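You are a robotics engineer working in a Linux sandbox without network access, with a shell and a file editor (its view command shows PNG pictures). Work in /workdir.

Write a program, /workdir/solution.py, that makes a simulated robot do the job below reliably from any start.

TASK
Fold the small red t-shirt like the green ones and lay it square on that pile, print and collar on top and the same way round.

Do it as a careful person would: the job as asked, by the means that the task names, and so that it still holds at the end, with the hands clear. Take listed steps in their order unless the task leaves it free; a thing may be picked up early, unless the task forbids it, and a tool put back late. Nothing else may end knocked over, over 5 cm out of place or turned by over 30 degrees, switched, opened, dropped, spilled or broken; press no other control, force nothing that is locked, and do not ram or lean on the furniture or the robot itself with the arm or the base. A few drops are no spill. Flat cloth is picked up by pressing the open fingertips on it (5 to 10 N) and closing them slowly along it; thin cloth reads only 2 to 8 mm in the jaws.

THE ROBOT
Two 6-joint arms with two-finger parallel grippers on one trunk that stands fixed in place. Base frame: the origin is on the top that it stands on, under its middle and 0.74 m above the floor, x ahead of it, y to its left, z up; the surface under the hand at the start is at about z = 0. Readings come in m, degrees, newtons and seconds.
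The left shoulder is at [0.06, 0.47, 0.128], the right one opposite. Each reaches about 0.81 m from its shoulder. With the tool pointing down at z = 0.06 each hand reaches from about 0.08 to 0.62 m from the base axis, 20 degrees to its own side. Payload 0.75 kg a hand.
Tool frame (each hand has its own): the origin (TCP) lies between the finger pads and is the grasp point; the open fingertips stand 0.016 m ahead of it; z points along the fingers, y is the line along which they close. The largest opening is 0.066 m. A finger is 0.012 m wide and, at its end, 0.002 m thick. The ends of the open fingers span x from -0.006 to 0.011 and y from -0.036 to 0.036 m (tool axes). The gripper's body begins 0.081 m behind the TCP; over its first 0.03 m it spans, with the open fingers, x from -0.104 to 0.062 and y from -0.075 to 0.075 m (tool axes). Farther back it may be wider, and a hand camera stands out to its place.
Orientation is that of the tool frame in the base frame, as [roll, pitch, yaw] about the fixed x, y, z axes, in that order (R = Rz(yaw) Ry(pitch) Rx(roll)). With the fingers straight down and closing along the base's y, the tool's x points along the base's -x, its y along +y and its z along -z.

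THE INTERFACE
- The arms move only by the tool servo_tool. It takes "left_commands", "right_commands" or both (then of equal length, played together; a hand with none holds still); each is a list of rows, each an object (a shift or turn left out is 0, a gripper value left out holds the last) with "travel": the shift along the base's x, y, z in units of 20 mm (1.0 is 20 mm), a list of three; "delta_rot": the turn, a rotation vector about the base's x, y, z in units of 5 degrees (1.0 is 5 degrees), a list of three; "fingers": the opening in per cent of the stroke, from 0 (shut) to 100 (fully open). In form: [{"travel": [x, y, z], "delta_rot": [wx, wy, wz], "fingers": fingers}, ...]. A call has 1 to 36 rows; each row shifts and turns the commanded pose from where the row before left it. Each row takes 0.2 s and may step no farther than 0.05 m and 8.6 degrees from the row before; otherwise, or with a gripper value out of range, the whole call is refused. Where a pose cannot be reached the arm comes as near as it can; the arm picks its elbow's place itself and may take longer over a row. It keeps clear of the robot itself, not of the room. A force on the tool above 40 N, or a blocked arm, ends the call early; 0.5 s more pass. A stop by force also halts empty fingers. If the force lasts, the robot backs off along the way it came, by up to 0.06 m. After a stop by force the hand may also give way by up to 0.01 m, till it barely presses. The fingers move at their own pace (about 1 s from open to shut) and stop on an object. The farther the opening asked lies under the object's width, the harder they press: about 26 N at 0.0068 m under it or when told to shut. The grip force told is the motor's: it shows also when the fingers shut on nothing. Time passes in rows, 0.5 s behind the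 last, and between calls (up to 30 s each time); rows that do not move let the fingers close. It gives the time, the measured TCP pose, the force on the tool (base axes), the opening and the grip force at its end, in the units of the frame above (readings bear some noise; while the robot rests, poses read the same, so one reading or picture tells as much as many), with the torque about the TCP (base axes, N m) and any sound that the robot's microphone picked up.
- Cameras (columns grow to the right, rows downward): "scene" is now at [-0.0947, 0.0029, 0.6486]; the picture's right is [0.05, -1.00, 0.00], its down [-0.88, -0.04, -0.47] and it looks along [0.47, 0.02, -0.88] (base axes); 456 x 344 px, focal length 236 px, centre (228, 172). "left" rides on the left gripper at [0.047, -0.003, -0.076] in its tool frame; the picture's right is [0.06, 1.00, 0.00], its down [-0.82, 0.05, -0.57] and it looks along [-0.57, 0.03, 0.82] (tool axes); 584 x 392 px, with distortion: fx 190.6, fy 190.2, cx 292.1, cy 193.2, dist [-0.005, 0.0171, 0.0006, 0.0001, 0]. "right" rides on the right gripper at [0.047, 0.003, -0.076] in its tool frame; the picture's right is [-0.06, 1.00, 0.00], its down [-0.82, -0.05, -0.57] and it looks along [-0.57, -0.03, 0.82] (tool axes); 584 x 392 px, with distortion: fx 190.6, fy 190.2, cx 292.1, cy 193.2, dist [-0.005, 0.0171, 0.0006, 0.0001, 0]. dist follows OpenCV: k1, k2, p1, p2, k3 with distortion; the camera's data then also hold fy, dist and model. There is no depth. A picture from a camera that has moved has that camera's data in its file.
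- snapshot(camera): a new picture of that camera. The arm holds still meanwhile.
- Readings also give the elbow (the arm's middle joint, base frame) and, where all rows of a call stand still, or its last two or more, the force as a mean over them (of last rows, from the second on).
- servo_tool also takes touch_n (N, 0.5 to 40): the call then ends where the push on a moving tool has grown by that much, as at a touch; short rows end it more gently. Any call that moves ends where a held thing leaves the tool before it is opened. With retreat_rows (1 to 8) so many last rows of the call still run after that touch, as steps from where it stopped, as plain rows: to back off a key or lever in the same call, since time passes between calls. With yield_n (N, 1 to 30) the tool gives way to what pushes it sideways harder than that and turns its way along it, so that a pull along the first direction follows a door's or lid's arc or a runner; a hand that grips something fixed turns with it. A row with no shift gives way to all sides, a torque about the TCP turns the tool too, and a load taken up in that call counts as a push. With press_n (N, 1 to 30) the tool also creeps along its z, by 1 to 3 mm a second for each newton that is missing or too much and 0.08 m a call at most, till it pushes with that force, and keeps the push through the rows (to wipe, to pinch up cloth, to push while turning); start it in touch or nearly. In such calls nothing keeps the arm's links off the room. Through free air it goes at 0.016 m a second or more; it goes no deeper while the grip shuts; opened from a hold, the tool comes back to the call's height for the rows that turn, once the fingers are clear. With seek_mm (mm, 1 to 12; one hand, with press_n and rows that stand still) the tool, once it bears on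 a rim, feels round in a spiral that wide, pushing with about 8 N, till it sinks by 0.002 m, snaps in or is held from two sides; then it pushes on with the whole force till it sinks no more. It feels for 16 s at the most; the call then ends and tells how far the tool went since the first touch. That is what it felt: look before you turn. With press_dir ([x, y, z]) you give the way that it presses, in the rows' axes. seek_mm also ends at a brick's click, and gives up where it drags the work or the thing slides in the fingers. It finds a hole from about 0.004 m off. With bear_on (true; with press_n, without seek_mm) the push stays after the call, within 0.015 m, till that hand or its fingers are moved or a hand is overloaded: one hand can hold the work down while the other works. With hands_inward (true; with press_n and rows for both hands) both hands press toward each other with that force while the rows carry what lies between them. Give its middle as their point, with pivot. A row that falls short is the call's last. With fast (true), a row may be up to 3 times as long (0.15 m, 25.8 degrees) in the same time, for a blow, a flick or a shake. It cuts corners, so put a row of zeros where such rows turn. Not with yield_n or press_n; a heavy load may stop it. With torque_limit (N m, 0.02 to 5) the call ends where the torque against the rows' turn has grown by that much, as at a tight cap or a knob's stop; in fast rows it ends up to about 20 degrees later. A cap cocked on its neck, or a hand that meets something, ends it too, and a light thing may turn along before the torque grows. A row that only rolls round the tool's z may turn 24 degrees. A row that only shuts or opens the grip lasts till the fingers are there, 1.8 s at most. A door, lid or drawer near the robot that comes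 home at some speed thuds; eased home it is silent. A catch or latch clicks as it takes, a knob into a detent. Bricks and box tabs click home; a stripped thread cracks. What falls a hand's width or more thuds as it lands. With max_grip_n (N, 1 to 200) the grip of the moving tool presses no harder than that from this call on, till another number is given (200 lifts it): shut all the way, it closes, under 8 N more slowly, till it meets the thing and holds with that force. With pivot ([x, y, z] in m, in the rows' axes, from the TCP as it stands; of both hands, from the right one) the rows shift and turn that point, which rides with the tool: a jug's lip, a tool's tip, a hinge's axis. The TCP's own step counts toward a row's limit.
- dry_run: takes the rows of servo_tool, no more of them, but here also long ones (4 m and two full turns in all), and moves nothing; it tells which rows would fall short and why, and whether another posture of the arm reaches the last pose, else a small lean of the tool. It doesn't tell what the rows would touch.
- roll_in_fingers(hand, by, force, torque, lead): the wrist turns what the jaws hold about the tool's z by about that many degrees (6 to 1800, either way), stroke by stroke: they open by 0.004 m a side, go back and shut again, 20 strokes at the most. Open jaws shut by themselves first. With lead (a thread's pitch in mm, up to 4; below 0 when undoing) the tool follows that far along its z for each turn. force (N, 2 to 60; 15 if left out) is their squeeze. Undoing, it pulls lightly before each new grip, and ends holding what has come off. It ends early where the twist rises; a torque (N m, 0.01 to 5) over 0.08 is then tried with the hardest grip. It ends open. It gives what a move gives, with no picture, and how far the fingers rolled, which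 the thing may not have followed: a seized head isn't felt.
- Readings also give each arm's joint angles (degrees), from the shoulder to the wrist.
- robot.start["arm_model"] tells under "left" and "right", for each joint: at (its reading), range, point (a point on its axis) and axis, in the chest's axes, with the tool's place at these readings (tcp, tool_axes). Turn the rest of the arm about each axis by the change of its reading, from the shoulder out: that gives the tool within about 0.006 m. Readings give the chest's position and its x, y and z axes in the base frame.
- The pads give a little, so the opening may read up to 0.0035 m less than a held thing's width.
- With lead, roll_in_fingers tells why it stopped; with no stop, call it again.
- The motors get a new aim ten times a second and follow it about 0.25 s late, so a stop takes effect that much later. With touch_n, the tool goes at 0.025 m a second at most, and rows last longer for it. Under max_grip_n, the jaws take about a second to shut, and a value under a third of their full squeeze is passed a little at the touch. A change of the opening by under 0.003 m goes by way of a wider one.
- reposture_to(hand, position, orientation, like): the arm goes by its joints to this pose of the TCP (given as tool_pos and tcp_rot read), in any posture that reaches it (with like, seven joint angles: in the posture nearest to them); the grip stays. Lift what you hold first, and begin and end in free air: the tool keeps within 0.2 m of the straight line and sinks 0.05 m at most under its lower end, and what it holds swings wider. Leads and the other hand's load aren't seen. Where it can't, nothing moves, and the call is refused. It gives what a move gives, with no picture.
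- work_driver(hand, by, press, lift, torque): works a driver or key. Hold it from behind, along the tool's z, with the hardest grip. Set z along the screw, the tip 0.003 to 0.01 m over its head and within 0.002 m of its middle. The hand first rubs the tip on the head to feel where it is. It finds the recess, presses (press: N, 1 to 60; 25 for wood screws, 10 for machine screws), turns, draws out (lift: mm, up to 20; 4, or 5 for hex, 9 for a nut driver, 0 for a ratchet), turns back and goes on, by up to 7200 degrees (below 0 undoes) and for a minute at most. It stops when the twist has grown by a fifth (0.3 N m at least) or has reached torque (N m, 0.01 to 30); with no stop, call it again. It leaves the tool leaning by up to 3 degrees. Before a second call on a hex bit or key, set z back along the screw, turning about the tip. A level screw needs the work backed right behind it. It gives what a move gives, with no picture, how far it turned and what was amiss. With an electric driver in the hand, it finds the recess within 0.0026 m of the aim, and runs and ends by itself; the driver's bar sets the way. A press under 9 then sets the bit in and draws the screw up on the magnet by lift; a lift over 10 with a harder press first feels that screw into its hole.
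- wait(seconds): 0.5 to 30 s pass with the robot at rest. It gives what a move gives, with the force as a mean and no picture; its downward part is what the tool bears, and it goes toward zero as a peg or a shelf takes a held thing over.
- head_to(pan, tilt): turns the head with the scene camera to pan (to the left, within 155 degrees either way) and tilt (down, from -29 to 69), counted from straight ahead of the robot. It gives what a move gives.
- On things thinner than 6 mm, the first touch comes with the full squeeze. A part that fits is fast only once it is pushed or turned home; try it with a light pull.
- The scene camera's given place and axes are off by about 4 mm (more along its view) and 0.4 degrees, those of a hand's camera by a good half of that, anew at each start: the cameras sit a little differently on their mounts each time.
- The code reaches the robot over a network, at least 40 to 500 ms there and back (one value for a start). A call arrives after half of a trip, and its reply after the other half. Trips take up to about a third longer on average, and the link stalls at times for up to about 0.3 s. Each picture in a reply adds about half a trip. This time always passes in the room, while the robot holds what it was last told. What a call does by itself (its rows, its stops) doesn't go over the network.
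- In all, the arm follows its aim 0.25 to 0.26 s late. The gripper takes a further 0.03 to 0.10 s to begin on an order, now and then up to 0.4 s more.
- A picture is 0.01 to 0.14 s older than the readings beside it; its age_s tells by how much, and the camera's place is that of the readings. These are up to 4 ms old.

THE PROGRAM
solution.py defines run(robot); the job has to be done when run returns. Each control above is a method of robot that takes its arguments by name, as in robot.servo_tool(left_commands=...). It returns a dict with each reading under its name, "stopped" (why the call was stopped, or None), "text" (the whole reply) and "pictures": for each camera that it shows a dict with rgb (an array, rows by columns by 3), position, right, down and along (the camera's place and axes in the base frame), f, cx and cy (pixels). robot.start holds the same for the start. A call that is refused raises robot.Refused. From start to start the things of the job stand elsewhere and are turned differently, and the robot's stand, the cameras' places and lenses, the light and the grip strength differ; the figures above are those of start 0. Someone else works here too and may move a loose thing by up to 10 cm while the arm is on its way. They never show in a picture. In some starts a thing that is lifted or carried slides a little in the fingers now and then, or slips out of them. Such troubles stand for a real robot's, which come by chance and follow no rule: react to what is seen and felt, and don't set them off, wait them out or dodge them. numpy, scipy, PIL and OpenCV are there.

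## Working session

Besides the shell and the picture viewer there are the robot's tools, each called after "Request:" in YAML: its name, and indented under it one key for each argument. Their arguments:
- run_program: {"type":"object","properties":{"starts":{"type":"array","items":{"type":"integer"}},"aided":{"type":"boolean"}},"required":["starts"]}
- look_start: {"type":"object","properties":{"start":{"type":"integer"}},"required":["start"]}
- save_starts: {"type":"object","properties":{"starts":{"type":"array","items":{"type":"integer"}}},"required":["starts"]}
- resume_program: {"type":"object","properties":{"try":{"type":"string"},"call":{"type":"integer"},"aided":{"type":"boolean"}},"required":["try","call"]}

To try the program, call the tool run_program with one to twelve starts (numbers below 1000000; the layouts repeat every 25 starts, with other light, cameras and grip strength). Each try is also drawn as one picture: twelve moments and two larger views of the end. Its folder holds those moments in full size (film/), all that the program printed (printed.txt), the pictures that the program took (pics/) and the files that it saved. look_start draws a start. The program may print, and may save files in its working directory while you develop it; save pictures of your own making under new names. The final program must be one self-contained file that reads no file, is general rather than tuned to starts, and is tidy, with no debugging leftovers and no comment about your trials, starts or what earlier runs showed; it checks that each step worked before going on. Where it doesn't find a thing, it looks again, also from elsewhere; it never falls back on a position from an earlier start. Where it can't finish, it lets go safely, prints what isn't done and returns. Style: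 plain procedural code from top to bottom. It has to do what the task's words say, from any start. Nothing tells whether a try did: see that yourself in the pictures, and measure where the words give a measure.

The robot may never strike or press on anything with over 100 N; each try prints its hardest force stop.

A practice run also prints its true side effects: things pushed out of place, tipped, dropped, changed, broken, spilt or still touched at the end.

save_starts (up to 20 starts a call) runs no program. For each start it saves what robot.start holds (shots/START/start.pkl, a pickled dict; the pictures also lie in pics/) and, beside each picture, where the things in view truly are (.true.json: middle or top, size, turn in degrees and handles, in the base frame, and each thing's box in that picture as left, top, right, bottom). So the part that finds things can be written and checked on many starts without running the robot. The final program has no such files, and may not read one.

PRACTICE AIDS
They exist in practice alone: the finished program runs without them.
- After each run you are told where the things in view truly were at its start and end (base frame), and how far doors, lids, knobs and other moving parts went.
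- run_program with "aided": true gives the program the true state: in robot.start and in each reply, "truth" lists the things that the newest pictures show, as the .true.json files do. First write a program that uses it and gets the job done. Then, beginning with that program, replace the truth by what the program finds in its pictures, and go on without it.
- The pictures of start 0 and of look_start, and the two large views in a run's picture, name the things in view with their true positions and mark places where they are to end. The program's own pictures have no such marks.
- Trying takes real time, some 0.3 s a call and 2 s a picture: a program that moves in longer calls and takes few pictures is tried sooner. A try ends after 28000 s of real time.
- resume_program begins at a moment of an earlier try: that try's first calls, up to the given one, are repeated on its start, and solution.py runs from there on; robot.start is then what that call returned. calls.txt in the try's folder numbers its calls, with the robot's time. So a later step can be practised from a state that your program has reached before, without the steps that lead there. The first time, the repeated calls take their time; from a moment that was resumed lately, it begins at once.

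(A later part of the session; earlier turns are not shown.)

Request:
run_program:
  starts: [362,364,365,366,367,368,370,371,372,373,382,383]
  aided: true

```text
start 362: the program ran to its end; ended at 275 s after 174 calls; force stops 0; side effects: none; picture: runs/045_start362/film.png
truly, at the start (base frame, m): small red t-shirt middle [0.378, 0.023, 0.002], its own corners (two of the hem, then the upper outer ends) [[0.166, -0.168, 0.002], [0.13, 0.163, 0.002], [0.464, 0.286, 0.002], [0.52, -0.216, 0.003]], the middle of its top edge [0.58, 0.045, 0.002], 100% lying open; folded green t-shirt middle [0.335, 0.409, 0.031], turned -117.0 degrees; folded green t-shirt middle [0.343, 0.413, 0.01], turned -120.0 degrees; blue work shorts middle [0.325, -0.528, 0.027], its own corners (two of the hem, then the upper outer ends) [[0.363, -0.485, 0.002], [0.236, -0.49, 0.001], [0.296, -0.487, 0.013], [0.325, -0.439, 0.001]], the middle of its top edge [0.184, -0.504, 0.034], 24% lying open
truly, at the end (base frame, m): small red t-shirt middle [0.327, 0.41, 0.053], its own corners (two of the hem, then the upper outer ends) [[0.407, 0.398, 0.049], [0.388, 0.346, 0.048], [0.388, 0.441, 0.051], [0.328, 0.348, 0.062]], the middle of its top edge [0.433, 0.35, 0.042], 28% lying open; folded green t-shirt middle [0.334, 0.41, 0.031], turned -117.0 degrees; folded green t-shirt middle [0.343, 0.413, 0.01], turned -120.0 degrees; blue work shorts middle [0.325, -0.528, 0.027], its own corners (two of the hem, then the upper outer ends) [[0.363, -0.485, 0.002], [0.236, -0.49, 0.001], [0.296, -0.487, 0.013], [0.325, -0.439, 0.001]], the middle of its top edge [0.184, -0.504, 0.034], 24% lying open; brown sample box right back ear middle [0.351, 0.679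, 0.002], turned to 0.0 degrees (shut 90.0, open 0.0); brown sample box right lid wing middle [0.448, 0.69, 0.002], turned to 0.0 degrees (shut 90.0, open 0.0); brown sample box right side middle [0.253, 0.679, 0.002], turned to 0.0 degrees (shut 90.0, open 0.0)
truly, parts that move: brown sample box right back ear turns from 90 (shut) to 0 (open) degrees: 0 at the start, 0 to 0 on the way, 0 at the end; brown sample box right lid wing turns from 90 (shut) to 0 (open) degrees: 0 at the start, 0 to 0 on the way, 0 at the end; brown sample box right side turns from 90 (shut) to 0 (open) degrees: 0 at the start, 0 to 0 on the way, 0 at the end; brown sample box right front ear turns from 90 (shut) to 0 (open) degrees: -0 at the start, -0 to -0 on the way, -0 at the end; brown sample box back wall turns from 90 (shut) to 0 (open) degrees: -0 at the start, -0 to -0 on the way, -0 at the end; brown sample box lid turns from 90 (shut) to 0 (open) degrees: 0 at the start, 0 to 0 on the way, 0 at the end; brown sample box lid flap turns from 90 (shut) to 0 (open) degrees: 0 at the start, 0 to 0 on the way, 0 at the end; brown sample box front wall turns from 90 (shut) to 0 (open) degrees: -0 at the start, -0 to -0 on the way, -0 at the end
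The shirt lies folded on the pile.

start 364: the program ran to its end; ended at 230 s after 140 calls; force stops 0; side effects: none; picture: runs/045_start364/film.png
truly, at the start (base frame, m): small red t-shirt middle [0.451, 0.052, 0.002], its own corners (two of the hem, then the upper outer ends) [[0.229, -0.128, 0.002], [0.211, 0.205, 0.002], [0.551, 0.31, 0.003], [0.58, -0.194, 0.003]], the middle of its top edge [0.654, 0.063, 0.002], 100% lying open; folded green t-shirt middle [0.328, 0.51, 0.031], turned -94.0 degrees; folded green t-shirt middle [0.338, 0.51, 0.01], turned -96.0 degrees
truly, at the end (base frame, m): small red t-shirt middle [0.32, 0.52, 0.053], its own corners (two of the hem, then the upper outer ends) [[0.413, 0.531, 0.05], [0.416, 0.476, 0.052], [0.347, 0.566, 0.055], [0.312, 0.529, 0.047]], the middle of its top edge [0.426, 0.516, 0.049], 28% lying open; blue work shorts middle [0.325, -0.428, 0.027], its own corners (two of the hem, then the upper outer ends) [[0.363, -0.385, 0.002], [0.236, -0.39, 0.001], [0.296, -0.387, 0.013], [0.325, -0.339, 0.001]], the middle of its top edge [0.184, -0.404, 0.034], 24% lying open; folded green t-shirt middle [0.327, 0.511, 0.031], turned -94.0 degrees; folded green t-shirt middle [0.338, 0.51, 0.01], turned -96.0 degrees
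truly, parts that move: brown sample box right lid wing turns from 90 (shut) to 0 (open) degrees: 0 at the start, 0 to 0 on the way, 0 at the end; brown sample box right back ear turns from 90 (shut) to 0 (open) degrees: 0 at the start, 0 to 0 on the way, 0 at the end; brown sample box right side turns from 90 (shut) to 0 (open) degrees: 0 at the start, 0 to 0 on the way, 0 at the end; brown sample box right front ear turns from 90 (shut) to 0 (open) degrees: -0 at the start, -0 to -0 on the way, -0 at the end; brown sample box back wall turns from 90 (shut) to 0 (open) degrees: -0 at the start, -0 to -0 on the way, -0 at the end; brown sample box lid turns from 90 (shut) to 0 (open) degrees: 0 at the start, 0 to 0 on the way, 0 at the end; brown sample box front wall turns from 90 (shut) to 0 (open) degrees: -0 at the start, -0 to -0 on the way, -0 at the end; brown sample box lid flap turns from 90 (shut) to 0 (open) degrees: 0 at the start, 0 to 0 on the way, 0 at the end
The shirt lies folded on the pile.

start 365: the program ran to its end; ended at 200 s after 139 calls; force stops 0; side effects: none; picture: runs/045_start365/film.png
truly, at the start (base frame, m): small red t-shirt middle [0.446, -0.004, 0.002], its own corners (two of the hem, then the upper outer ends) [[0.237, -0.198, 0.002], [0.196, 0.132, 0.002], [0.528, 0.26, 0.003], [0.591, -0.24, 0.003]], the middle of its top edge [0.647, 0.021, 0.002], 100% lying open; folded green t-shirt middle [0.383, 0.4, 0.031], turned -73.0 degrees; folded green t-shirt middle [0.393, 0.411, 0.01], turned -76.0 degrees; blue work shorts middle [0.325, -0.528, 0.027], its own corners (two of the hem, then the upper outer ends) [[0.363, -0.485, 0.002], [0.236, -0.49, 0.001], [0.296, -0.487, 0.013], [0.325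, -0.439, 0.001]], the middle of its top edge [0.184, -0.504, 0.034], 24% lying open
truly, at the end (base frame, m): small red t-shirt middle [0.371, 0.395, 0.054], its own corners (two of the hem, then the upper outer ends) [[0.46, 0.449, 0.052], [0.457, 0.405, 0.056], [0.359, 0.408, 0.047], [0.422, 0.36, 0.062]], the middle of its top edge [0.474, 0.433, 0.045], 27% lying open; folded green t-shirt middle [0.382, 0.4, 0.031], turned -73.0 degrees; folded green t-shirt middle [0.393, 0.411, 0.01], turned -76.0 degrees; blue work shorts middle [0.325, -0.528, 0.027], its own corners (two of the hem, then the upper outer ends) [[0.363, -0.485, 0.002], [0.236, -0.49, 0.001], [0.296, -0.487, 0.013], [0.325, -0.439, 0.001]], the middle of its top edge [0.184, -0.504, 0.034], 24% lying open; brown sample box right back ear middle [0.351, 0.679, 0.002], turned to 0.0 degrees (shut 90.0, open 0.0); brown sample box right lid wing middle [0.448, 0.69, 0.002], turned to 0.0 degrees (shut 90.0, open 0.0); brown sample box right side middle [0.253, 0.679, 0.002], turned to 0.0 degrees (shut 90.0, open 0.0)
truly, parts that move: brown sample box right back ear turns from 90 (shut) to 0 (open) degrees: 0 at the start, 0 to 0 on the way, 0 at the end; brown sample box right lid wing turns from 90 (shut) to 0 (open) degrees: 0 at the start, 0 to 0 on the way, 0 at the end; brown sample box right side turns from 90 (shut) to 0 (open) degrees: 0 at the start, 0 to 0 on the way, 0 at the end; brown sample box lid turns from 90 (shut) to 0 (open) degrees: 0 at the start, 0 to 0 on the way, 0 at the end; brown sample box right front ear turns from 90 (shut) to 0 (open) degrees: -0 at the start, -0 to -0 on the way, -0 at the end; brown sample box back wall turns from 90 (shut) to 0 (open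) degrees: -0 at the start, -0 to -0 on the way, -0 at the end; brown sample box lid flap turns from 90 (shut) to 0 (open) degrees: 0 at the start, 0 to 0 on the way, 0 at the end; brown sample box front wall turns from 90 (shut) to 0 (open) degrees: -0 at the start, -0 to -0 on the way, -0 at the end
The shirt lies folded on the pile.

start 366: the program ran to its end; ended at 229 s after 140 calls; force stops 0; side effects: none; picture: runs/045_start366/film.png
truly, at the start (base frame, m): small red t-shirt middle [0.393, 0.026, 0.002], its own corners (two of the hem, then the upper outer ends) [[0.234, -0.211, 0.002], [0.118, 0.101, 0.002], [0.412, 0.303, 0.003], [0.588, -0.17, 0.003]], the middle of its top edge [0.583, 0.097, 0.002], 100% lying open; folded green t-shirt middle [0.402, 0.47, 0.031], turned -100.0 degrees; folded green t-shirt middle [0.412, 0.468, 0.01], turned -103.0 degrees
truly, at the end (base frame, m): small red t-shirt middle [0.388, 0.474, 0.054], its own corners (two of the hem, then the upper outer ends) [[0.481, 0.464, 0.051], [0.473, 0.423, 0.051], [0.419, 0.501, 0.055], [0.355, 0.441, 0.051]], the middle of its top edge [0.502, 0.451, 0.043], 26% lying open; folded green t-shirt middle [0.402, 0.471, 0.031], turned -100.0 degrees; blue work shorts middle [0.325, -0.478, 0.027], its own corners (two of the hem, then the upper outer ends) [[0.363, -0.435, 0.002], [0.236, -0.44, 0.001], [0.295, -0.438, 0.013], [0.325, -0.389, 0.001]], the middle of its top edge [0.184, -0.454, 0.034], 24% lying open; folded green t-shirt middle [0.412, 0.468, 0.01], turned -103.0 degrees; brown sample box right back ear middle [0.352, 0.729, 0.002], turned to 0.0 degrees (shut 90.0, open 0.0); brown sample box right lid wing middle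 [0.449, 0.739, 0.002], turned to 0.0 degrees (shut 90.0, open 0.0)
truly, parts that move: brown sample box right back ear turns from 90 (shut) to 0 (open) degrees: 0 at the start, 0 to 0 on the way, 0 at the end; brown sample box right lid wing turns from 90 (shut) to 0 (open) degrees: 0 at the start, 0 to 0 on the way, 0 at the end; brown sample box right side turns from 90 (shut) to 0 (open) degrees: 0 at the start, 0 to 0 on the way, 0 at the end; brown sample box lid turns from 90 (shut) to 0 (open) degrees: 0 at the start, 0 to 0 on the way, 0 at the end; brown sample box right front ear turns from 90 (shut) to 0 (open) degrees: -0 at the start, -0 to -0 on the way, -0 at the end; brown sample box lid flap turns from 90 (shut) to 0 (open) degrees: 0 at the start, 0 to 0 on the way, 0 at the end; brown sample box back wall turns from 90 (shut) to 0 (open) degrees: -0 at the start, -0 to -0 on the way, -0 at the end; brown sample box front wall turns from 90 (shut) to 0 (open) degrees: -0 at the start, -0 to -0 on the way, -0 at the end
The shirt lies folded on the pile.

start 367: the program ran to its end; ended at 241 s after 144 calls; force stops 0; side effects: none; picture: runs/045_start367/film.png
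truly, at the start (base frame, m): small red t-shirt middle [0.449, -0.099, 0.002], its own corners (two of the hem, then the upper outer ends) [[0.239, -0.292, 0.002], [0.199, 0.038, 0.002], [0.533, 0.165, 0.003], [0.593, -0.336, 0.003]], the middle of its top edge [0.65, -0.075, 0.002], 100% lying open; folded green t-shirt middle [0.422, 0.371, 0.031], turned -114.0 degrees; folded green t-shirt middle [0.431, 0.376, 0.01], turned -116.0 degrees
truly, at the end (base frame, m): small red t-shirt middle [0.419, 0.377, 0.053], its own corners (two of the hem, then the upper outer ends) [[0.515, 0.357, 0.053], [0.493, 0.322, 0.051], [0.432, 0.395, 0.048], [0.436, 0.326, 0.059]], the middle of its top edge [0.524, 0.342, 0.047], 28% lying open; folded green t-shirt middle [0.422, 0.372, 0.031], turned -114.0 degrees; folded green t-shirt middle [0.431, 0.376, 0.01], turned -116.0 degrees; blue work shorts middle [0.325, -0.578, 0.027], its own corners (two of the hem, then the upper outer ends) [[0.363, -0.535, 0.002], [0.236, -0.54, 0.001], [0.295, -0.538, 0.013], [0.325, -0.489, 0.001]], the middle of its top edge [0.184, -0.554, 0.034], 24% lying open; brown sample box right back ear middle [0.352, 0.629, 0.002], turned to 0.0 degrees (shut 90.0, open 0.0); brown sample box right lid wing middle [0.449, 0.639, 0.002], turned to 0.0 degrees (shut 90.0, open 0.0); brown sample box right side middle [0.253, 0.629, 0.002], turned to 0.0 degrees (shut 90.0, open 0.0); brown sample box right front ear middle [0.153, 0.629, 0.002], turned to -0.0 degrees (shut 90.0, open 0.0)
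truly, parts that move: brown sample box right back ear turns from 90 (shut) to 0 (open) degrees: 0 at the start, 0 to 0 on the way, 0 at the end; brown sample box right lid wing turns from 90 (shut) to 0 (open) degrees: 0 at the start, 0 to 0 on the way, 0 at the end; brown sample box right side turns from 90 (shut) to 0 (open) degrees: 0 at the start, 0 to 0 on the way, 0 at the end; brown sample box right front ear turns from 90 (shut) to 0 (open) degrees: -0 at the start, -0 to -0 on the way, -0 at the end; brown sample box lid turns from 90 (shut) to 0 (open) degrees: 0 at the start, 0 to 0 on the way, 0 at the end; brown sample box lid flap turns from 90 (shut) to 0 (open) degrees: 0 at the start, 0 to 0 on the way, 0 at the end; brown sample box back wall turns from 90 (shut) to 0 (open) degrees: -0 at the start, -0 to -0 on the way, -0 at the end; brown sample box front wall turns from 90 (shut) to 0 (open) degrees: -0 at the start, -0 to -0 on the way, -0 at the end
The shirt lies folded on the pile.

start 368: the program ran to its end; ended at 225 s after 135 calls; force stops 0; side effects: none; picture: runs/045_start368/film.png
truly, at the start (base frame, m): small red t-shirt middle [0.44, -0.052, 0.002], its own corners (two of the hem, then the upper outer ends) [[0.253, -0.267, 0.002], [0.177, 0.058, 0.002], [0.494, 0.22, 0.003], [0.609, -0.271, 0.003]], the middle of its top edge [0.637, -0.005, 0.002], 100% lying open; folded green t-shirt middle [0.348, 0.438, 0.031], turned -93.0 degrees; folded green t-shirt middle [0.358, 0.437, 0.01], turned -96.0 degrees
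truly, at the end (base frame, m): small red t-shirt middle [0.339, 0.439, 0.054], its own corners (two of the hem, then the upper outer ends) [[0.421, 0.435, 0.05], [0.431, 0.401, 0.056], [0.368, 0.461, 0.055], [0.317, 0.413, 0.047]], the middle of its top edge [0.448, 0.436, 0.044], 27% lying open; folded green t-shirt middle [0.347, 0.439, 0.031], turned -93.0 degrees; folded green t-shirt middle [0.358, 0.438, 0.01], turned -96.0 degrees; blue work shorts middle [0.325, -0.528, 0.027], its own corners (two of the hem, then the upper outer ends) [[0.363, -0.485, 0.002], [0.236, -0.49, 0.001], [0.295, -0.488, 0.013], [0.325, -0.439, 0.001]], the middle of its top edge [0.184, -0.504, 0.034], 24% lying open; brown sample box right back ear middle [0.352, 0.679, 0.002], turned to 0.0 degrees (shut 90.0, open 0.0); brown sample box right lid wing middle [0.449, 0.689, 0.002], turned to 0.0 degrees (shut 90.0, open 0.0); brown sample box right side middle [0.253, 0.679, 0.002], turned to 0.0 degrees (shut 90.0, open 0.0)
truly, parts that move: brown sample box right back ear turns from 90 (shut) to 0 (open) degrees: 0 at the start, 0 to 0 on the way, 0 at the end; brown sample box right lid wing turns from 90 (shut) to 0 (open) degrees: 0 at the start, 0 to 0 on the way, 0 at the end; brown sample box right side turns from 90 (shut) to 0 (open) degrees: 0 at the start, 0 to 0 on the way, 0 at the end; brown sample box right front ear turns from 90 (shut) to 0 (open) degrees: -0 at the start, -0 to -0 on the way, -0 at the end; brown sample box lid turns from 90 (shut) to 0 (open) degrees: 0 at the start, 0 to 0 on the way, 0 at the end; brown sample box back wall turns from 90 (shut) to 0 (open) degrees: -0 at the start, -0 to -0 on the way, -0 at the end; brown sample box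 lid flap turns from 90 (shut) to 0 (open) degrees: 0 at the start, 0 to 0 on the way, 0 at the end; brown sample box front wall turns from 90 (shut) to 0 (open) degrees: -0 at the start, -0 to -0 on the way, -0 at the end
The shirt lies folded on the pile.

start 370: the program ran to its end; ended at 187 s after 147 calls; force stops 0; side effects: none; picture: runs/045_start370/film.png
truly, at the start (base frame, m): small red t-shirt middle [0.448, 0.004, 0.002], its own corners (two of the hem, then the upper outer ends) [[0.247, -0.198, 0.002], [0.192, 0.13, 0.002], [0.52, 0.272, 0.003], [0.598, -0.225, 0.004]], the middle of its top edge [0.648, 0.037, 0.002], 100% lying open; folded green t-shirt middle [0.318, 0.443, 0.031], turned -81.0 degrees; folded green t-shirt middle [0.329, 0.454, 0.01], turned -83.0 degrees; blue work shorts middle [0.325, -0.528, 0.027], its own corners (two of the hem, then the upper outer ends) [[0.363, -0.485, 0.002], [0.236, -0.49, 0.001], [0.296, -0.487, 0.013], [0.325, -0.439, 0.001]], the middle of its top edge [0.184, -0.504, 0.034], 24% lying open
truly, at the end (base frame, m): small red t-shirt middle [0.306, 0.444, 0.055], its own corners (two of the hem, then the upper outer ends) [[0.396, 0.482, 0.057], [0.388, 0.433, 0.05], [0.341, 0.498, 0.063], [0.267, 0.422, 0.055]], the middle of its top edge [0.418, 0.468, 0.043], 26% lying open; folded green t-shirt middle [0.318, 0.443, 0.031], turned -80.0 degrees; folded green t-shirt middle [0.329, 0.454, 0.01], turned -83.0 degrees; blue work shorts middle [0.325, -0.528, 0.027], its own corners (two of the hem, then the upper outer ends) [[0.363, -0.485, 0.002], [0.236, -0.49, 0.001], [0.296, -0.487, 0.013], [0.325, -0.439, 0.001]], the middle of its top edge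 [0.184, -0.504, 0.034], 24% lying open; brown sample box right back ear middle [0.351, 0.679, 0.002], turned to 0.0 degrees (shut 90.0, open 0.0); brown sample box right lid wing middle [0.448, 0.69, 0.002], turned to 0.0 degrees (shut 90.0, open 0.0); brown sample box right side middle [0.253, 0.679, 0.002], turned to 0.0 degrees (shut 90.0, open 0.0)
truly, parts that move: brown sample box right back ear turns from 90 (shut) to 0 (open) degrees: 0 at the start, 0 to 0 on the way, 0 at the end; brown sample box right lid wing turns from 90 (shut) to 0 (open) degrees: 0 at the start, 0 to 0 on the way, 0 at the end; brown sample box right side turns from 90 (shut) to 0 (open) degrees: 0 at the start, 0 to 0 on the way, 0 at the end; brown sample box right front ear turns from 90 (shut) to 0 (open) degrees: -0 at the start, -0 to -0 on the way, -0 at the end; brown sample box lid turns from 90 (shut) to 0 (open) degrees: 0 at the start, 0 to 0 on the way, 0 at the end; brown sample box back wall turns from 90 (shut) to 0 (open) degrees: -0 at the start, -0 to -0 on the way, -0 at the end; brown sample box lid flap turns from 90 (shut) to 0 (open) degrees: 0 at the start, 0 to 0 on the way, 0 at the end; brown sample box front wall turns from 90 (shut) to 0 (open) degrees: -0 at the start, -0 to -0 on the way, -0 at the end
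The shirt lies folded on the pile.

start 371: the program ran to its end; ended at 225 s after 137 calls; force stops 0; side effects: none; picture: runs/045_start371/film.png
truly, at the start (base frame, m): small red t-shirt middle [0.388, 0.063, 0.002], its own corners (two of the hem, then the upper outer ends) [[0.147, -0.09, 0.002], [0.167, 0.243, 0.002], [0.518, 0.308, 0.003], [0.488, -0.196, 0.003]], the middle of its top edge [0.591, 0.051, 0.002], 100% lying open; folded green t-shirt middle [0.32, 0.481, 0.031], turned -73.0 degrees; folded green t-shirt middle [0.329, 0.492, 0.01], turned -75.0 degrees; blue work shorts middle [0.325, -0.428, 0.027], its own corners (two of the hem, then the upper outer ends) [[0.363, -0.385, 0.002], [0.236, -0.39, 0.001], [0.296, -0.387, 0.013], [0.325, -0.339, 0.001]], the middle of its top edge [0.184, -0.404, 0.034], 24% lying open
truly, at the end (base frame, m): small red t-shirt middle [0.304, 0.481, 0.055], its own corners (two of the hem, then the upper outer ends) [[0.394, 0.537, 0.054], [0.402, 0.477, 0.05], [0.333, 0.545, 0.057], [0.275, 0.456, 0.052]], the middle of its top edge [0.407, 0.512, 0.048], 26% lying open; blue work shorts middle [0.325, -0.428, 0.027], its own corners (two of the hem, then the upper outer ends) [[0.363, -0.385, 0.002], [0.236, -0.39, 0.001], [0.296, -0.387, 0.013], [0.325, -0.339, 0.001]], the middle of its top edge [0.184, -0.404, 0.034], 24% lying open; folded green t-shirt middle [0.32, 0.481, 0.031], turned -73.0 degrees; folded green t-shirt middle [0.329, 0.492, 0.01], turned -75.0 degrees
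truly, parts that move: brown sample box right lid wing turns from 90 (shut) to 0 (open) degrees: 0 at the start, 0 to 0 on the way, 0 at the end; brown sample box right side turns from 90 (shut) to 0 (open) degrees: 0 at the start, 0 to 0 on the way, 0 at the end; brown sample box right front ear turns from 90 (shut) to 0 (open) degrees: -0 at the start, -0 to -0 on the way, -0 at the end; brown sample box right back ear turns from 90 (shut) to 0 (open) degrees: 0 at the start, 0 to 0 on the way, 0 at the end; brown sample box back wall turns from 90 (shut) to 0 (open) degrees: -0 at the start, -0 to -0 on the way, -0 at the end; brown sample box lid turns from 90 (shut) to 0 (open) degrees: 0 at the start, 0 to 0 on the way, 0 at the end; brown sample box front wall turns from 90 (shut) to 0 (open) degrees: -0 at the start, -0 to -0 on the way, -0 at the end; brown sample box wall top turns from 90 (shut) to 0 (open) degrees: -0 at the start, -0 to -0 on the way, -0 at the end
The shirt lies folded on the pile.

start 372: the program ran to its end; ended at 199 s after 145 calls; force stops 0; side effects: none; picture: runs/045_start372/film.png
truly, at the start (base frame, m): small red t-shirt middle [0.416, 0.184, 0.002], its own corners (two of the hem, then the upper outer ends) [[0.205, -0.008, 0.002], [0.167, 0.323, 0.002], [0.502, 0.447, 0.003], [0.558, -0.054, 0.003]], the middle of its top edge [0.618, 0.207, 0.002], 100% lying open; folded green t-shirt middle [0.297, 0.624, 0.031], turned -70.0 degrees; blue work shorts middle [0.325, -0.328, 0.027], its own corners (two of the hem, then the upper outer ends) [[0.363, -0.285, 0.002], [0.236, -0.29, 0.001], [0.296, -0.287, 0.013], [0.325, -0.239, 0.001]], the middle of its top edge [0.184, -0.304,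 0.034], 24% lying open; folded green t-shirt middle [0.305, 0.633, 0.01], turned -73.0 degrees
truly, at the end (base frame, m): small red t-shirt middle [0.275, 0.618, 0.053], its own corners (two of the hem, then the upper outer ends) [[0.365, 0.666, 0.054], [0.371, 0.618, 0.055], [0.275, 0.672, 0.054], [0.294, 0.556, 0.05]], the middle of its top edge [0.381, 0.662, 0.047], 27% lying open; blue work shorts middle [0.325, -0.328, 0.027], its own corners (two of the hem, then the upper outer ends) [[0.363, -0.285, 0.002], [0.236, -0.29, 0.001], [0.296, -0.287, 0.013], [0.325, -0.239, 0.001]], the middle of its top edge [0.184, -0.304, 0.034], 24% lying open; folded green t-shirt middle [0.297, 0.624, 0.031], turned -70.0 degrees; folded green t-shirt middle [0.305, 0.633, 0.01], turned -73.0 degrees
truly, parts that move: brown sample box right lid wing turns from 90 (shut) to 0 (open) degrees: 0 at the start, 0 to 0 on the way, 0 at the end; brown sample box right back ear turns from 90 (shut) to 0 (open) degrees: 0 at the start, 0 to 0 on the way, 0 at the end; brown sample box right side turns from 90 (shut) to 0 (open) degrees: 0 at the start, 0 to 0 on the way, 0 at the end; brown sample box right front ear turns from 90 (shut) to 0 (open) degrees: -0 at the start, -0 to -0 on the way, -0 at the end; brown sample box lid turns from 90 (shut) to 0 (open) degrees: 0 at the start, 0 to 0 on the way, 0 at the end; brown sample box back wall turns from 90 (shut) to 0 (open) degrees: -0 at the start, -0 to -0 on the way, -0 at the end; brown sample box front wall turns from 90 (shut) to 0 (open) degrees: -0 at the start, -0 to -0 on the way, -0 at the end; brown sample box lid flap turns from 90 (shut) to 0 (open) degrees: 0 at the start, 0 to 0 on the way, 0 at the end
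The shirt lies folded on the pile.

start 373: the program ran to its end; ended at 199 s after 141 calls; force stops 0; side effects: none; picture: runs/045_start373/film.png
truly, at the start (base frame, m): small red t-shirt middle [0.407, -0.014, 0.002], its own corners (two of the hem, then the upper outer ends) [[0.174, -0.179, 0.002], [0.177, 0.154, 0.002], [0.524, 0.238, 0.003], [0.52, -0.267, 0.003]], the middle of its top edge [0.61, -0.015, 0.002], 100% lying open; folded green t-shirt middle [0.374, 0.42, 0.031], turned -74.0 degrees; folded green t-shirt middle [0.383, 0.432, 0.01], turned -77.0 degrees
truly, at the end (base frame, m): small red t-shirt middle [0.364, 0.422, 0.053], its own corners (two of the hem, then the upper outer ends) [[0.439, 0.473, 0.054], [0.44, 0.442, 0.055], [0.408, 0.492, 0.051], [0.413, 0.381, 0.056]], the middle of its top edge [0.475, 0.456, 0.043], 27% lying open; folded green t-shirt middle [0.373, 0.42, 0.031], turned -74.0 degrees; folded green t-shirt middle [0.383, 0.432, 0.01], turned -77.0 degrees; blue work shorts middle [0.325, -0.528, 0.027], its own corners (two of the hem, then the upper outer ends) [[0.363, -0.485, 0.002], [0.236, -0.49, 0.001], [0.295, -0.488, 0.013], [0.325, -0.439, 0.001]], the middle of its top edge [0.184, -0.504, 0.034], 24% lying open; brown sample box right back ear middle [0.352, 0.679, 0.002], turned to 0.0 degrees (shut 90.0, open 0.0); brown sample box right lid wing middle [0.449, 0.689, 0.002], turned to 0.0 degrees (shut 90.0, open 0.0); brown sample box right side middle [0.253, 0.679, 0.002], turned to 0.0 degrees (shut 90.0, open 0.0)
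truly, parts that move: brown sample box right back ear turns from 90 (shut) to 0 (open) degrees: 0 at the start, 0 to 0 on the way, 0 at the end; brown sample box right lid wing turns from 90 (shut) to 0 (open) degrees: 0 at the start, 0 to 0 on the way, 0 at the end; brown sample box right side turns from 90 (shut) to 0 (open) degrees: 0 at the start, 0 to 0 on the way, 0 at the end; brown sample box lid flap turns from 90 (shut) to 0 (open) degrees: 0 at the start, 0 to 0 on the way, 0 at the end; brown sample box lid turns from 90 (shut) to 0 (open) degrees: 0 at the start, 0 to 0 on the way, 0 at the end; brown sample box right front ear turns from 90 (shut) to 0 (open) degrees: -0 at the start, -0 to -0 on the way, -0 at the end; brown sample box back wall turns from 90 (shut) to 0 (open) degrees: -0 at the start, -0 to -0 on the way, -0 at the end; brown sample box front wall turns from 90 (shut) to 0 (open) degrees: -0 at the start, -0 to -0 on the way, -0 at the end
The shirt lies folded on the pile.

start 382: the program ran to its end; ended at 220 s after 140 calls; force stops 0; side effects: none; picture: runs/045_start382/film.png
truly, at the start (base frame, m): small red t-shirt middle [0.439, 0.158, 0.002], its own corners (two of the hem, then the upper outer ends) [[0.227, -0.033, 0.002], [0.191, 0.298, 0.002], [0.526, 0.421, 0.003], [0.58, -0.081, 0.003]], the middle of its top edge [0.641, 0.18, 0.002], 100% lying open; blue work shorts middle [0.325, -0.328, 0.027], its own corners (two of the hem, then the upper outer ends) [[0.363, -0.285, 0.002], [0.236, -0.29, 0.001], [0.295, -0.288, 0.013], [0.325, -0.239, 0.001]], the middle of its top edge [0.184, -0.304, 0.034], 24% lying open; folded green t-shirt middle [0.294, 0.633, 0.031], turned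 -87.0 degrees; folded green t-shirt middle [0.306, 0.639, 0.01], turned -89.0 degrees
truly, at the end (base frame, m): small red t-shirt middle [0.276, 0.628, 0.053], its own corners (two of the hem, then the upper outer ends) [[0.359, 0.639, 0.051], [0.364, 0.597, 0.048], [0.299, 0.672, 0.054], [0.296, 0.586, 0.05]], the middle of its top edge [0.39, 0.631, 0.043], 28% lying open; blue work shorts middle [0.325, -0.328, 0.027], its own corners (two of the hem, then the upper outer ends) [[0.363, -0.285, 0.002], [0.236, -0.29, 0.001], [0.295, -0.288, 0.013], [0.325, -0.239, 0.001]], the middle of its top edge [0.184, -0.304, 0.034], 24% lying open; folded green t-shirt middle [0.294, 0.633, 0.031], turned -87.0 degrees; folded green t-shirt middle [0.306, 0.639, 0.01], turned -89.0 degrees
truly, parts that move: brown sample box right lid wing turns from 90 (shut) to 0 (open) degrees: 0 at the start, 0 to 0 on the way, 0 at the end; brown sample box right back ear turns from 90 (shut) to 0 (open) degrees: 0 at the start, 0 to 0 on the way, 0 at the end; brown sample box right side turns from 90 (shut) to 0 (open) degrees: 0 at the start, 0 to 0 on the way, 0 at the end; brown sample box right front ear turns from 90 (shut) to 0 (open) degrees: -0 at the start, -0 to -0 on the way, -0 at the end; brown sample box back wall turns from 90 (shut) to 0 (open) degrees: -0 at the start, -0 to -0 on the way, -0 at the end; brown sample box lid turns from 90 (shut) to 0 (open) degrees: 0 at the start, 0 to 0 on the way, 0 at the end; brown sample box inner wall turns from 90 (shut) to 0 (open) degrees: -0 at the start, -0 to -0 on the way, -0 at the end; brown sample box lid flap turns from 90 (shut) to 0 (open) degrees: 0 at the start, 0 to 0 on the way, 0 at the end
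The shirt lies folded on the pile.

start 383: the program ran to its end; ended at 209 s after 150 calls; force stops 0; side effects: none; picture: runs/045_start383/film.png
truly, at the start (base frame, m): small red t-shirt middle [0.417, 0.003, 0.002], its own corners (two of the hem, then the upper outer ends) [[0.24, -0.221, 0.002], [0.149, 0.1, 0.002], [0.459, 0.277, 0.003], [0.596, -0.209, 0.003]], the middle of its top edge [0.612, 0.058, 0.002], 100% lying open; folded green t-shirt middle [0.298, 0.4, 0.031], turned -120.0 degrees; folded green t-shirt middle [0.307, 0.403, 0.01], turned -122.0 degrees; blue work shorts middle [0.325, -0.528, 0.027], its own corners (two of the hem, then the upper outer ends) [[0.363, -0.485, 0.002], [0.236, -0.49, 0.001], [0.296, -0.487, 0.013], [0.325, -0.439, 0.001]], the middle of its top edge [0.184, -0.504, 0.034], 24% lying open
truly, at the end (base frame, m): small red t-shirt middle [0.285, 0.404, 0.053], its own corners (two of the hem, then the upper outer ends) [[0.388, 0.387, 0.05], [0.354, 0.321, 0.051], [0.322, 0.428, 0.05], [0.272, 0.336, 0.055]], the middle of its top edge [0.376, 0.339, 0.048], 27% lying open; folded green t-shirt middle [0.298, 0.4, 0.031], turned -120.0 degrees; blue work shorts middle [0.325, -0.528, 0.027], its own corners (two of the hem, then the upper outer ends) [[0.363, -0.485, 0.002], [0.236, -0.49, 0.001], [0.296, -0.487, 0.013], [0.325, -0.439, 0.001]], the middle of its top edge [0.184, -0.504, 0.034], 24% lying open; folded green t-shirt middle [0.307, 0.403, 0.01], turned -122.0 degrees; brown sample box right back ear middle [0.351, 0.679, 0.002], turned to 0.0 degrees (shut 90.0, open 0.0); brown sample box right lid wing middle [0.448, 0.69, 0.002], turned to 0.0 degrees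 (shut 90.0, open 0.0); brown sample box right side middle [0.253, 0.679, 0.002], turned to 0.0 degrees (shut 90.0, open 0.0)
truly, parts that move: brown sample box right back ear turns from 90 (shut) to 0 (open) degrees: 0 at the start, 0 to 0 on the way, 0 at the end; brown sample box right lid wing turns from 90 (shut) to 0 (open) degrees: 0 at the start, 0 to 0 on the way, 0 at the end; brown sample box right side turns from 90 (shut) to 0 (open) degrees: 0 at the start, 0 to 0 on the way, 0 at the end; brown sample box right front ear turns from 90 (shut) to 0 (open) degrees: -0 at the start, -0 to -0 on the way, -0 at the end; brown sample box back wall turns from 90 (shut) to 0 (open) degrees: -0 at the start, -0 to -0 on the way, -0 at the end; brown sample box lid turns from 90 (shut) to 0 (open) degrees: 0 at the start, 0 to 0 on the way, 0 at the end; brown sample box front wall turns from 90 (shut) to 0 (open) degrees: -0 at the start, -0 to -0 on the way, -0 at the end; brown sample box wall top turns from 90 (shut) to 0 (open) degrees: -0 at the start, -0 to -0 on the way, -0 at the end
The shirt lies folded on the pile.
```

```bash
cd /workdir && cp dev/main.py dev/main_045.py && ls && python3 iv.py 4 045; python3 cs.py 045; python3 ev.py 045
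```

```text
__pycache__
ah.py
build.sh
buildx.sh
cal.py
ce.py
cmp.py
crop.py
cs.py
cv.py
dev
di.py
dump.py
ec.py
ef.py
eg.py
eh.py
ei.py
ej.py
ek.py
el.py
em.py
en.py
eo.py
ev.py
fe.py
final.sh
fl.py
fs.py
fv.py
gv.py
hm.py
hv.py
im.py
iv.py
iv2.py
lg.py
mock.py
mont.py
off.py
off2.py
pics
pl.py
pr.py
rect.py
runs
rv.py
seq.py
shots
sm.py
sm.sh
solution.py
start0
sv.py
t1.py
t2.py
t3.py
t4.py
t5.py
t6.py
t7.py
t8.py
t9.py
tt.py
tv.py
tw.py
uv.py
uw.py
wz.py
zv.py
362 -1 near  96  91  90  91 | far 101  82  84  89 | w 170 177 174 170 166 | pack 187 221
364 +1 near  94  86  88  92 | far 109  90  90  91 | w 173 175 171 173 173 | pack 186 212
365 -1 near  98  78  81  88 | far 101  87  85  81 | w 163 165 165 165 167 | pack 179 213
366 +1 near  98  85  87  93 | far 108  88  84  88 | w 171 173 167 166 166 | pack 174 218
367 -1 near  89  83  84  92 | far  98  90  90  88 | w 169 171 169 167 174 | pack 186 212
368 +1 near  90  85  90  94 | far 105  90  92  88 | w 173 179 175 176 181 | pack 188 217
370 +1 near  99  89  91  91 | far  99  84  80  86 | w 171 169 169 167 164 | pack 183 215
371 +1 near 105  86  88  91 | far 103  87  83  94 | w 173 173 165 165 163 | pack 179 210
372 +1 near  99  87  91  93 | far 103  96  80  93 | w 174 175 169 167 165 | pack 176 220
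373 -1 near  95  89  90  94 | far  91  79  80  78 | w 163 163 164 165 165 | pack 175 224
382 +1 near 102  87  89  92 | far 101  91  90  87 | w 175 175 175 173 173 | pack 186 214
383 -1 near 105  83  85  90 | far 106  85  83 100 | w 178 174 166 165 163 | pack 190 207
[ 97.  86.  88.  92. 102.  87.  85.  89. 171. 172. 169. 168. 168. 182.
 215.]
[4.8 3.3 3.1 1.7 4.7 4.4 4.1 5.4 4.3 4.5 3.8 3.7 5.4 5.3 4.8]
s362 #93  ang   5.4 L 216 W 178/161 skew  -1 neck 220, -1 hem 179,  4 top 34 z 13
s362 #169 ang -29.7 L 217 W 172/164 skew  -0 neck 224, -0 hem 182,  2 top 75 z 53 | dang -2.7 near  10   2 left  -6 -21 right  10   4 neck   1, -9
s364 #91  ang  -8.0 L 194 W 184/180 skew   1 neck 203, -5 hem 184, -3 top 34 z 13
s364 #135 ang  -2.1 L 195 W 183/195 skew   0 neck 202,  3 hem 190,-13 top 73 z 53 | dang  1.9 near   9  14 left  -1  11 right   5   6 neck -16, 12
s365 #92  ang  -3.3 L 201 W 171/172 skew  -1 neck 210, -2 hem 184, 10 top 35 z 14
s365 #134 ang  19.2 L 198 W 169/182 skew   9 neck 206, -2 hem 190, -1 top 75 z 54 | dang  2.2 near   7   5 left -11   3 right   9  11 neck -17,  5
s366 #93  ang  -2.4 L 190 W 174/176 skew  -2 neck 213, -6 hem 184, -2 top 35 z 13
s366 #135 ang -11.7 L 192 W 168/177 skew  -8 neck 211,  4 hem 188,-12 top 74 z 54 | dang -1.7 near   4   7 left -10 -12 right  11   1 neck -13, -2
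s367 #94  ang  -0.6 L 202 W 173/181 skew   2 neck 210, -4 hem 186,  5 top 34 z 13
s367 #139 ang -21.0 L 199 W 173/177 skew   3 neck 207,  1 hem 189,-10 top 77 z 53 | dang  3.0 near  11  16 left  -6   6 right  10  19 neck  -9, 14
s368 #88  ang   2.4 L 200 W 175/174 skew  -8 neck 208, -1 hem 180,-12 top 41 z 14
s368 #130 ang  -2.5 L 197 W 173/178 skew  -5 neck 206,  5 hem 185,-19 top 76 z 54 | dang  0.5 near   6  13 left -13  -9 right   3   2 neck -13,  2
s370 #99  ang  12.5 L 194 W 172/174 skew   1 neck 212, -5 hem 175,  4 top 39 z 15
s370 #142 ang  10.5 L 199 W 165/164 skew   3 neck 210,  2 hem 183, -6 top 78 z 55 | dang  0.5 near   8   6 left  -9  -7 right  15  17 neck -12,  7
s371 #90  ang   7.9 L 185 W 168/181 skew   6 neck 198, -3 hem 180,  4 top 51 z 14
s371 #132 ang  16.9 L 193 W 170/180 skew  -1 neck 197,  4 hem 187, -2 top 79 z 55 | dang -0.1 near  10  10 left  -9  -4 right  10   5 neck -22,  4
s372 #97  ang  -1.5 L 204 W 174/157 skew  -2 neck 212,  9 hem 186,-10 top 39 z 13
s372 #140 ang  17.0 L 202 W 165/172 skew  -2 neck 208, 18 hem 190,-15 top 72 z 53 | dang -3.0 near   1  -6 left -13 -20 right  12  -2 neck -23,  7
s373 #92  ang   1.2 L 207 W 161/168 skew -11 neck 216, -4 hem 175, 21 top 37 z 14
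s373 #136 ang  17.7 L 208 W 159/173 skew  -2 neck 214, -4 hem 181, 12 top 78 z 53 | dang  1.7 near   5  12 left -11   2 right  19  18 neck  -7,  6
s382 #92  ang  -3.9 L 204 W 174/170 skew  -4 neck 210,  0 hem 177, -2 top 35 z 13
s382 #135 ang   2.8 L 205 W 173/168 skew  -1 neck 211, -1 hem 182,-12 top 73 z 53 | dang -0.2 near  -0  -0 left -13 -17 right   2   4 neck -19, -7
s383 #90  ang   6.0 L 182 W 169/195 skew  -5 neck 201,-20 hem 181, 23 top 42 z 14
s383 #145 ang -30.1 L 190 W 168/192 skew  -7 neck 202,-13 hem 190, 10 top 77 z 53 | dang -0.1 near   7  14 left -11   1 right  10  -2 neck -16,-14
```

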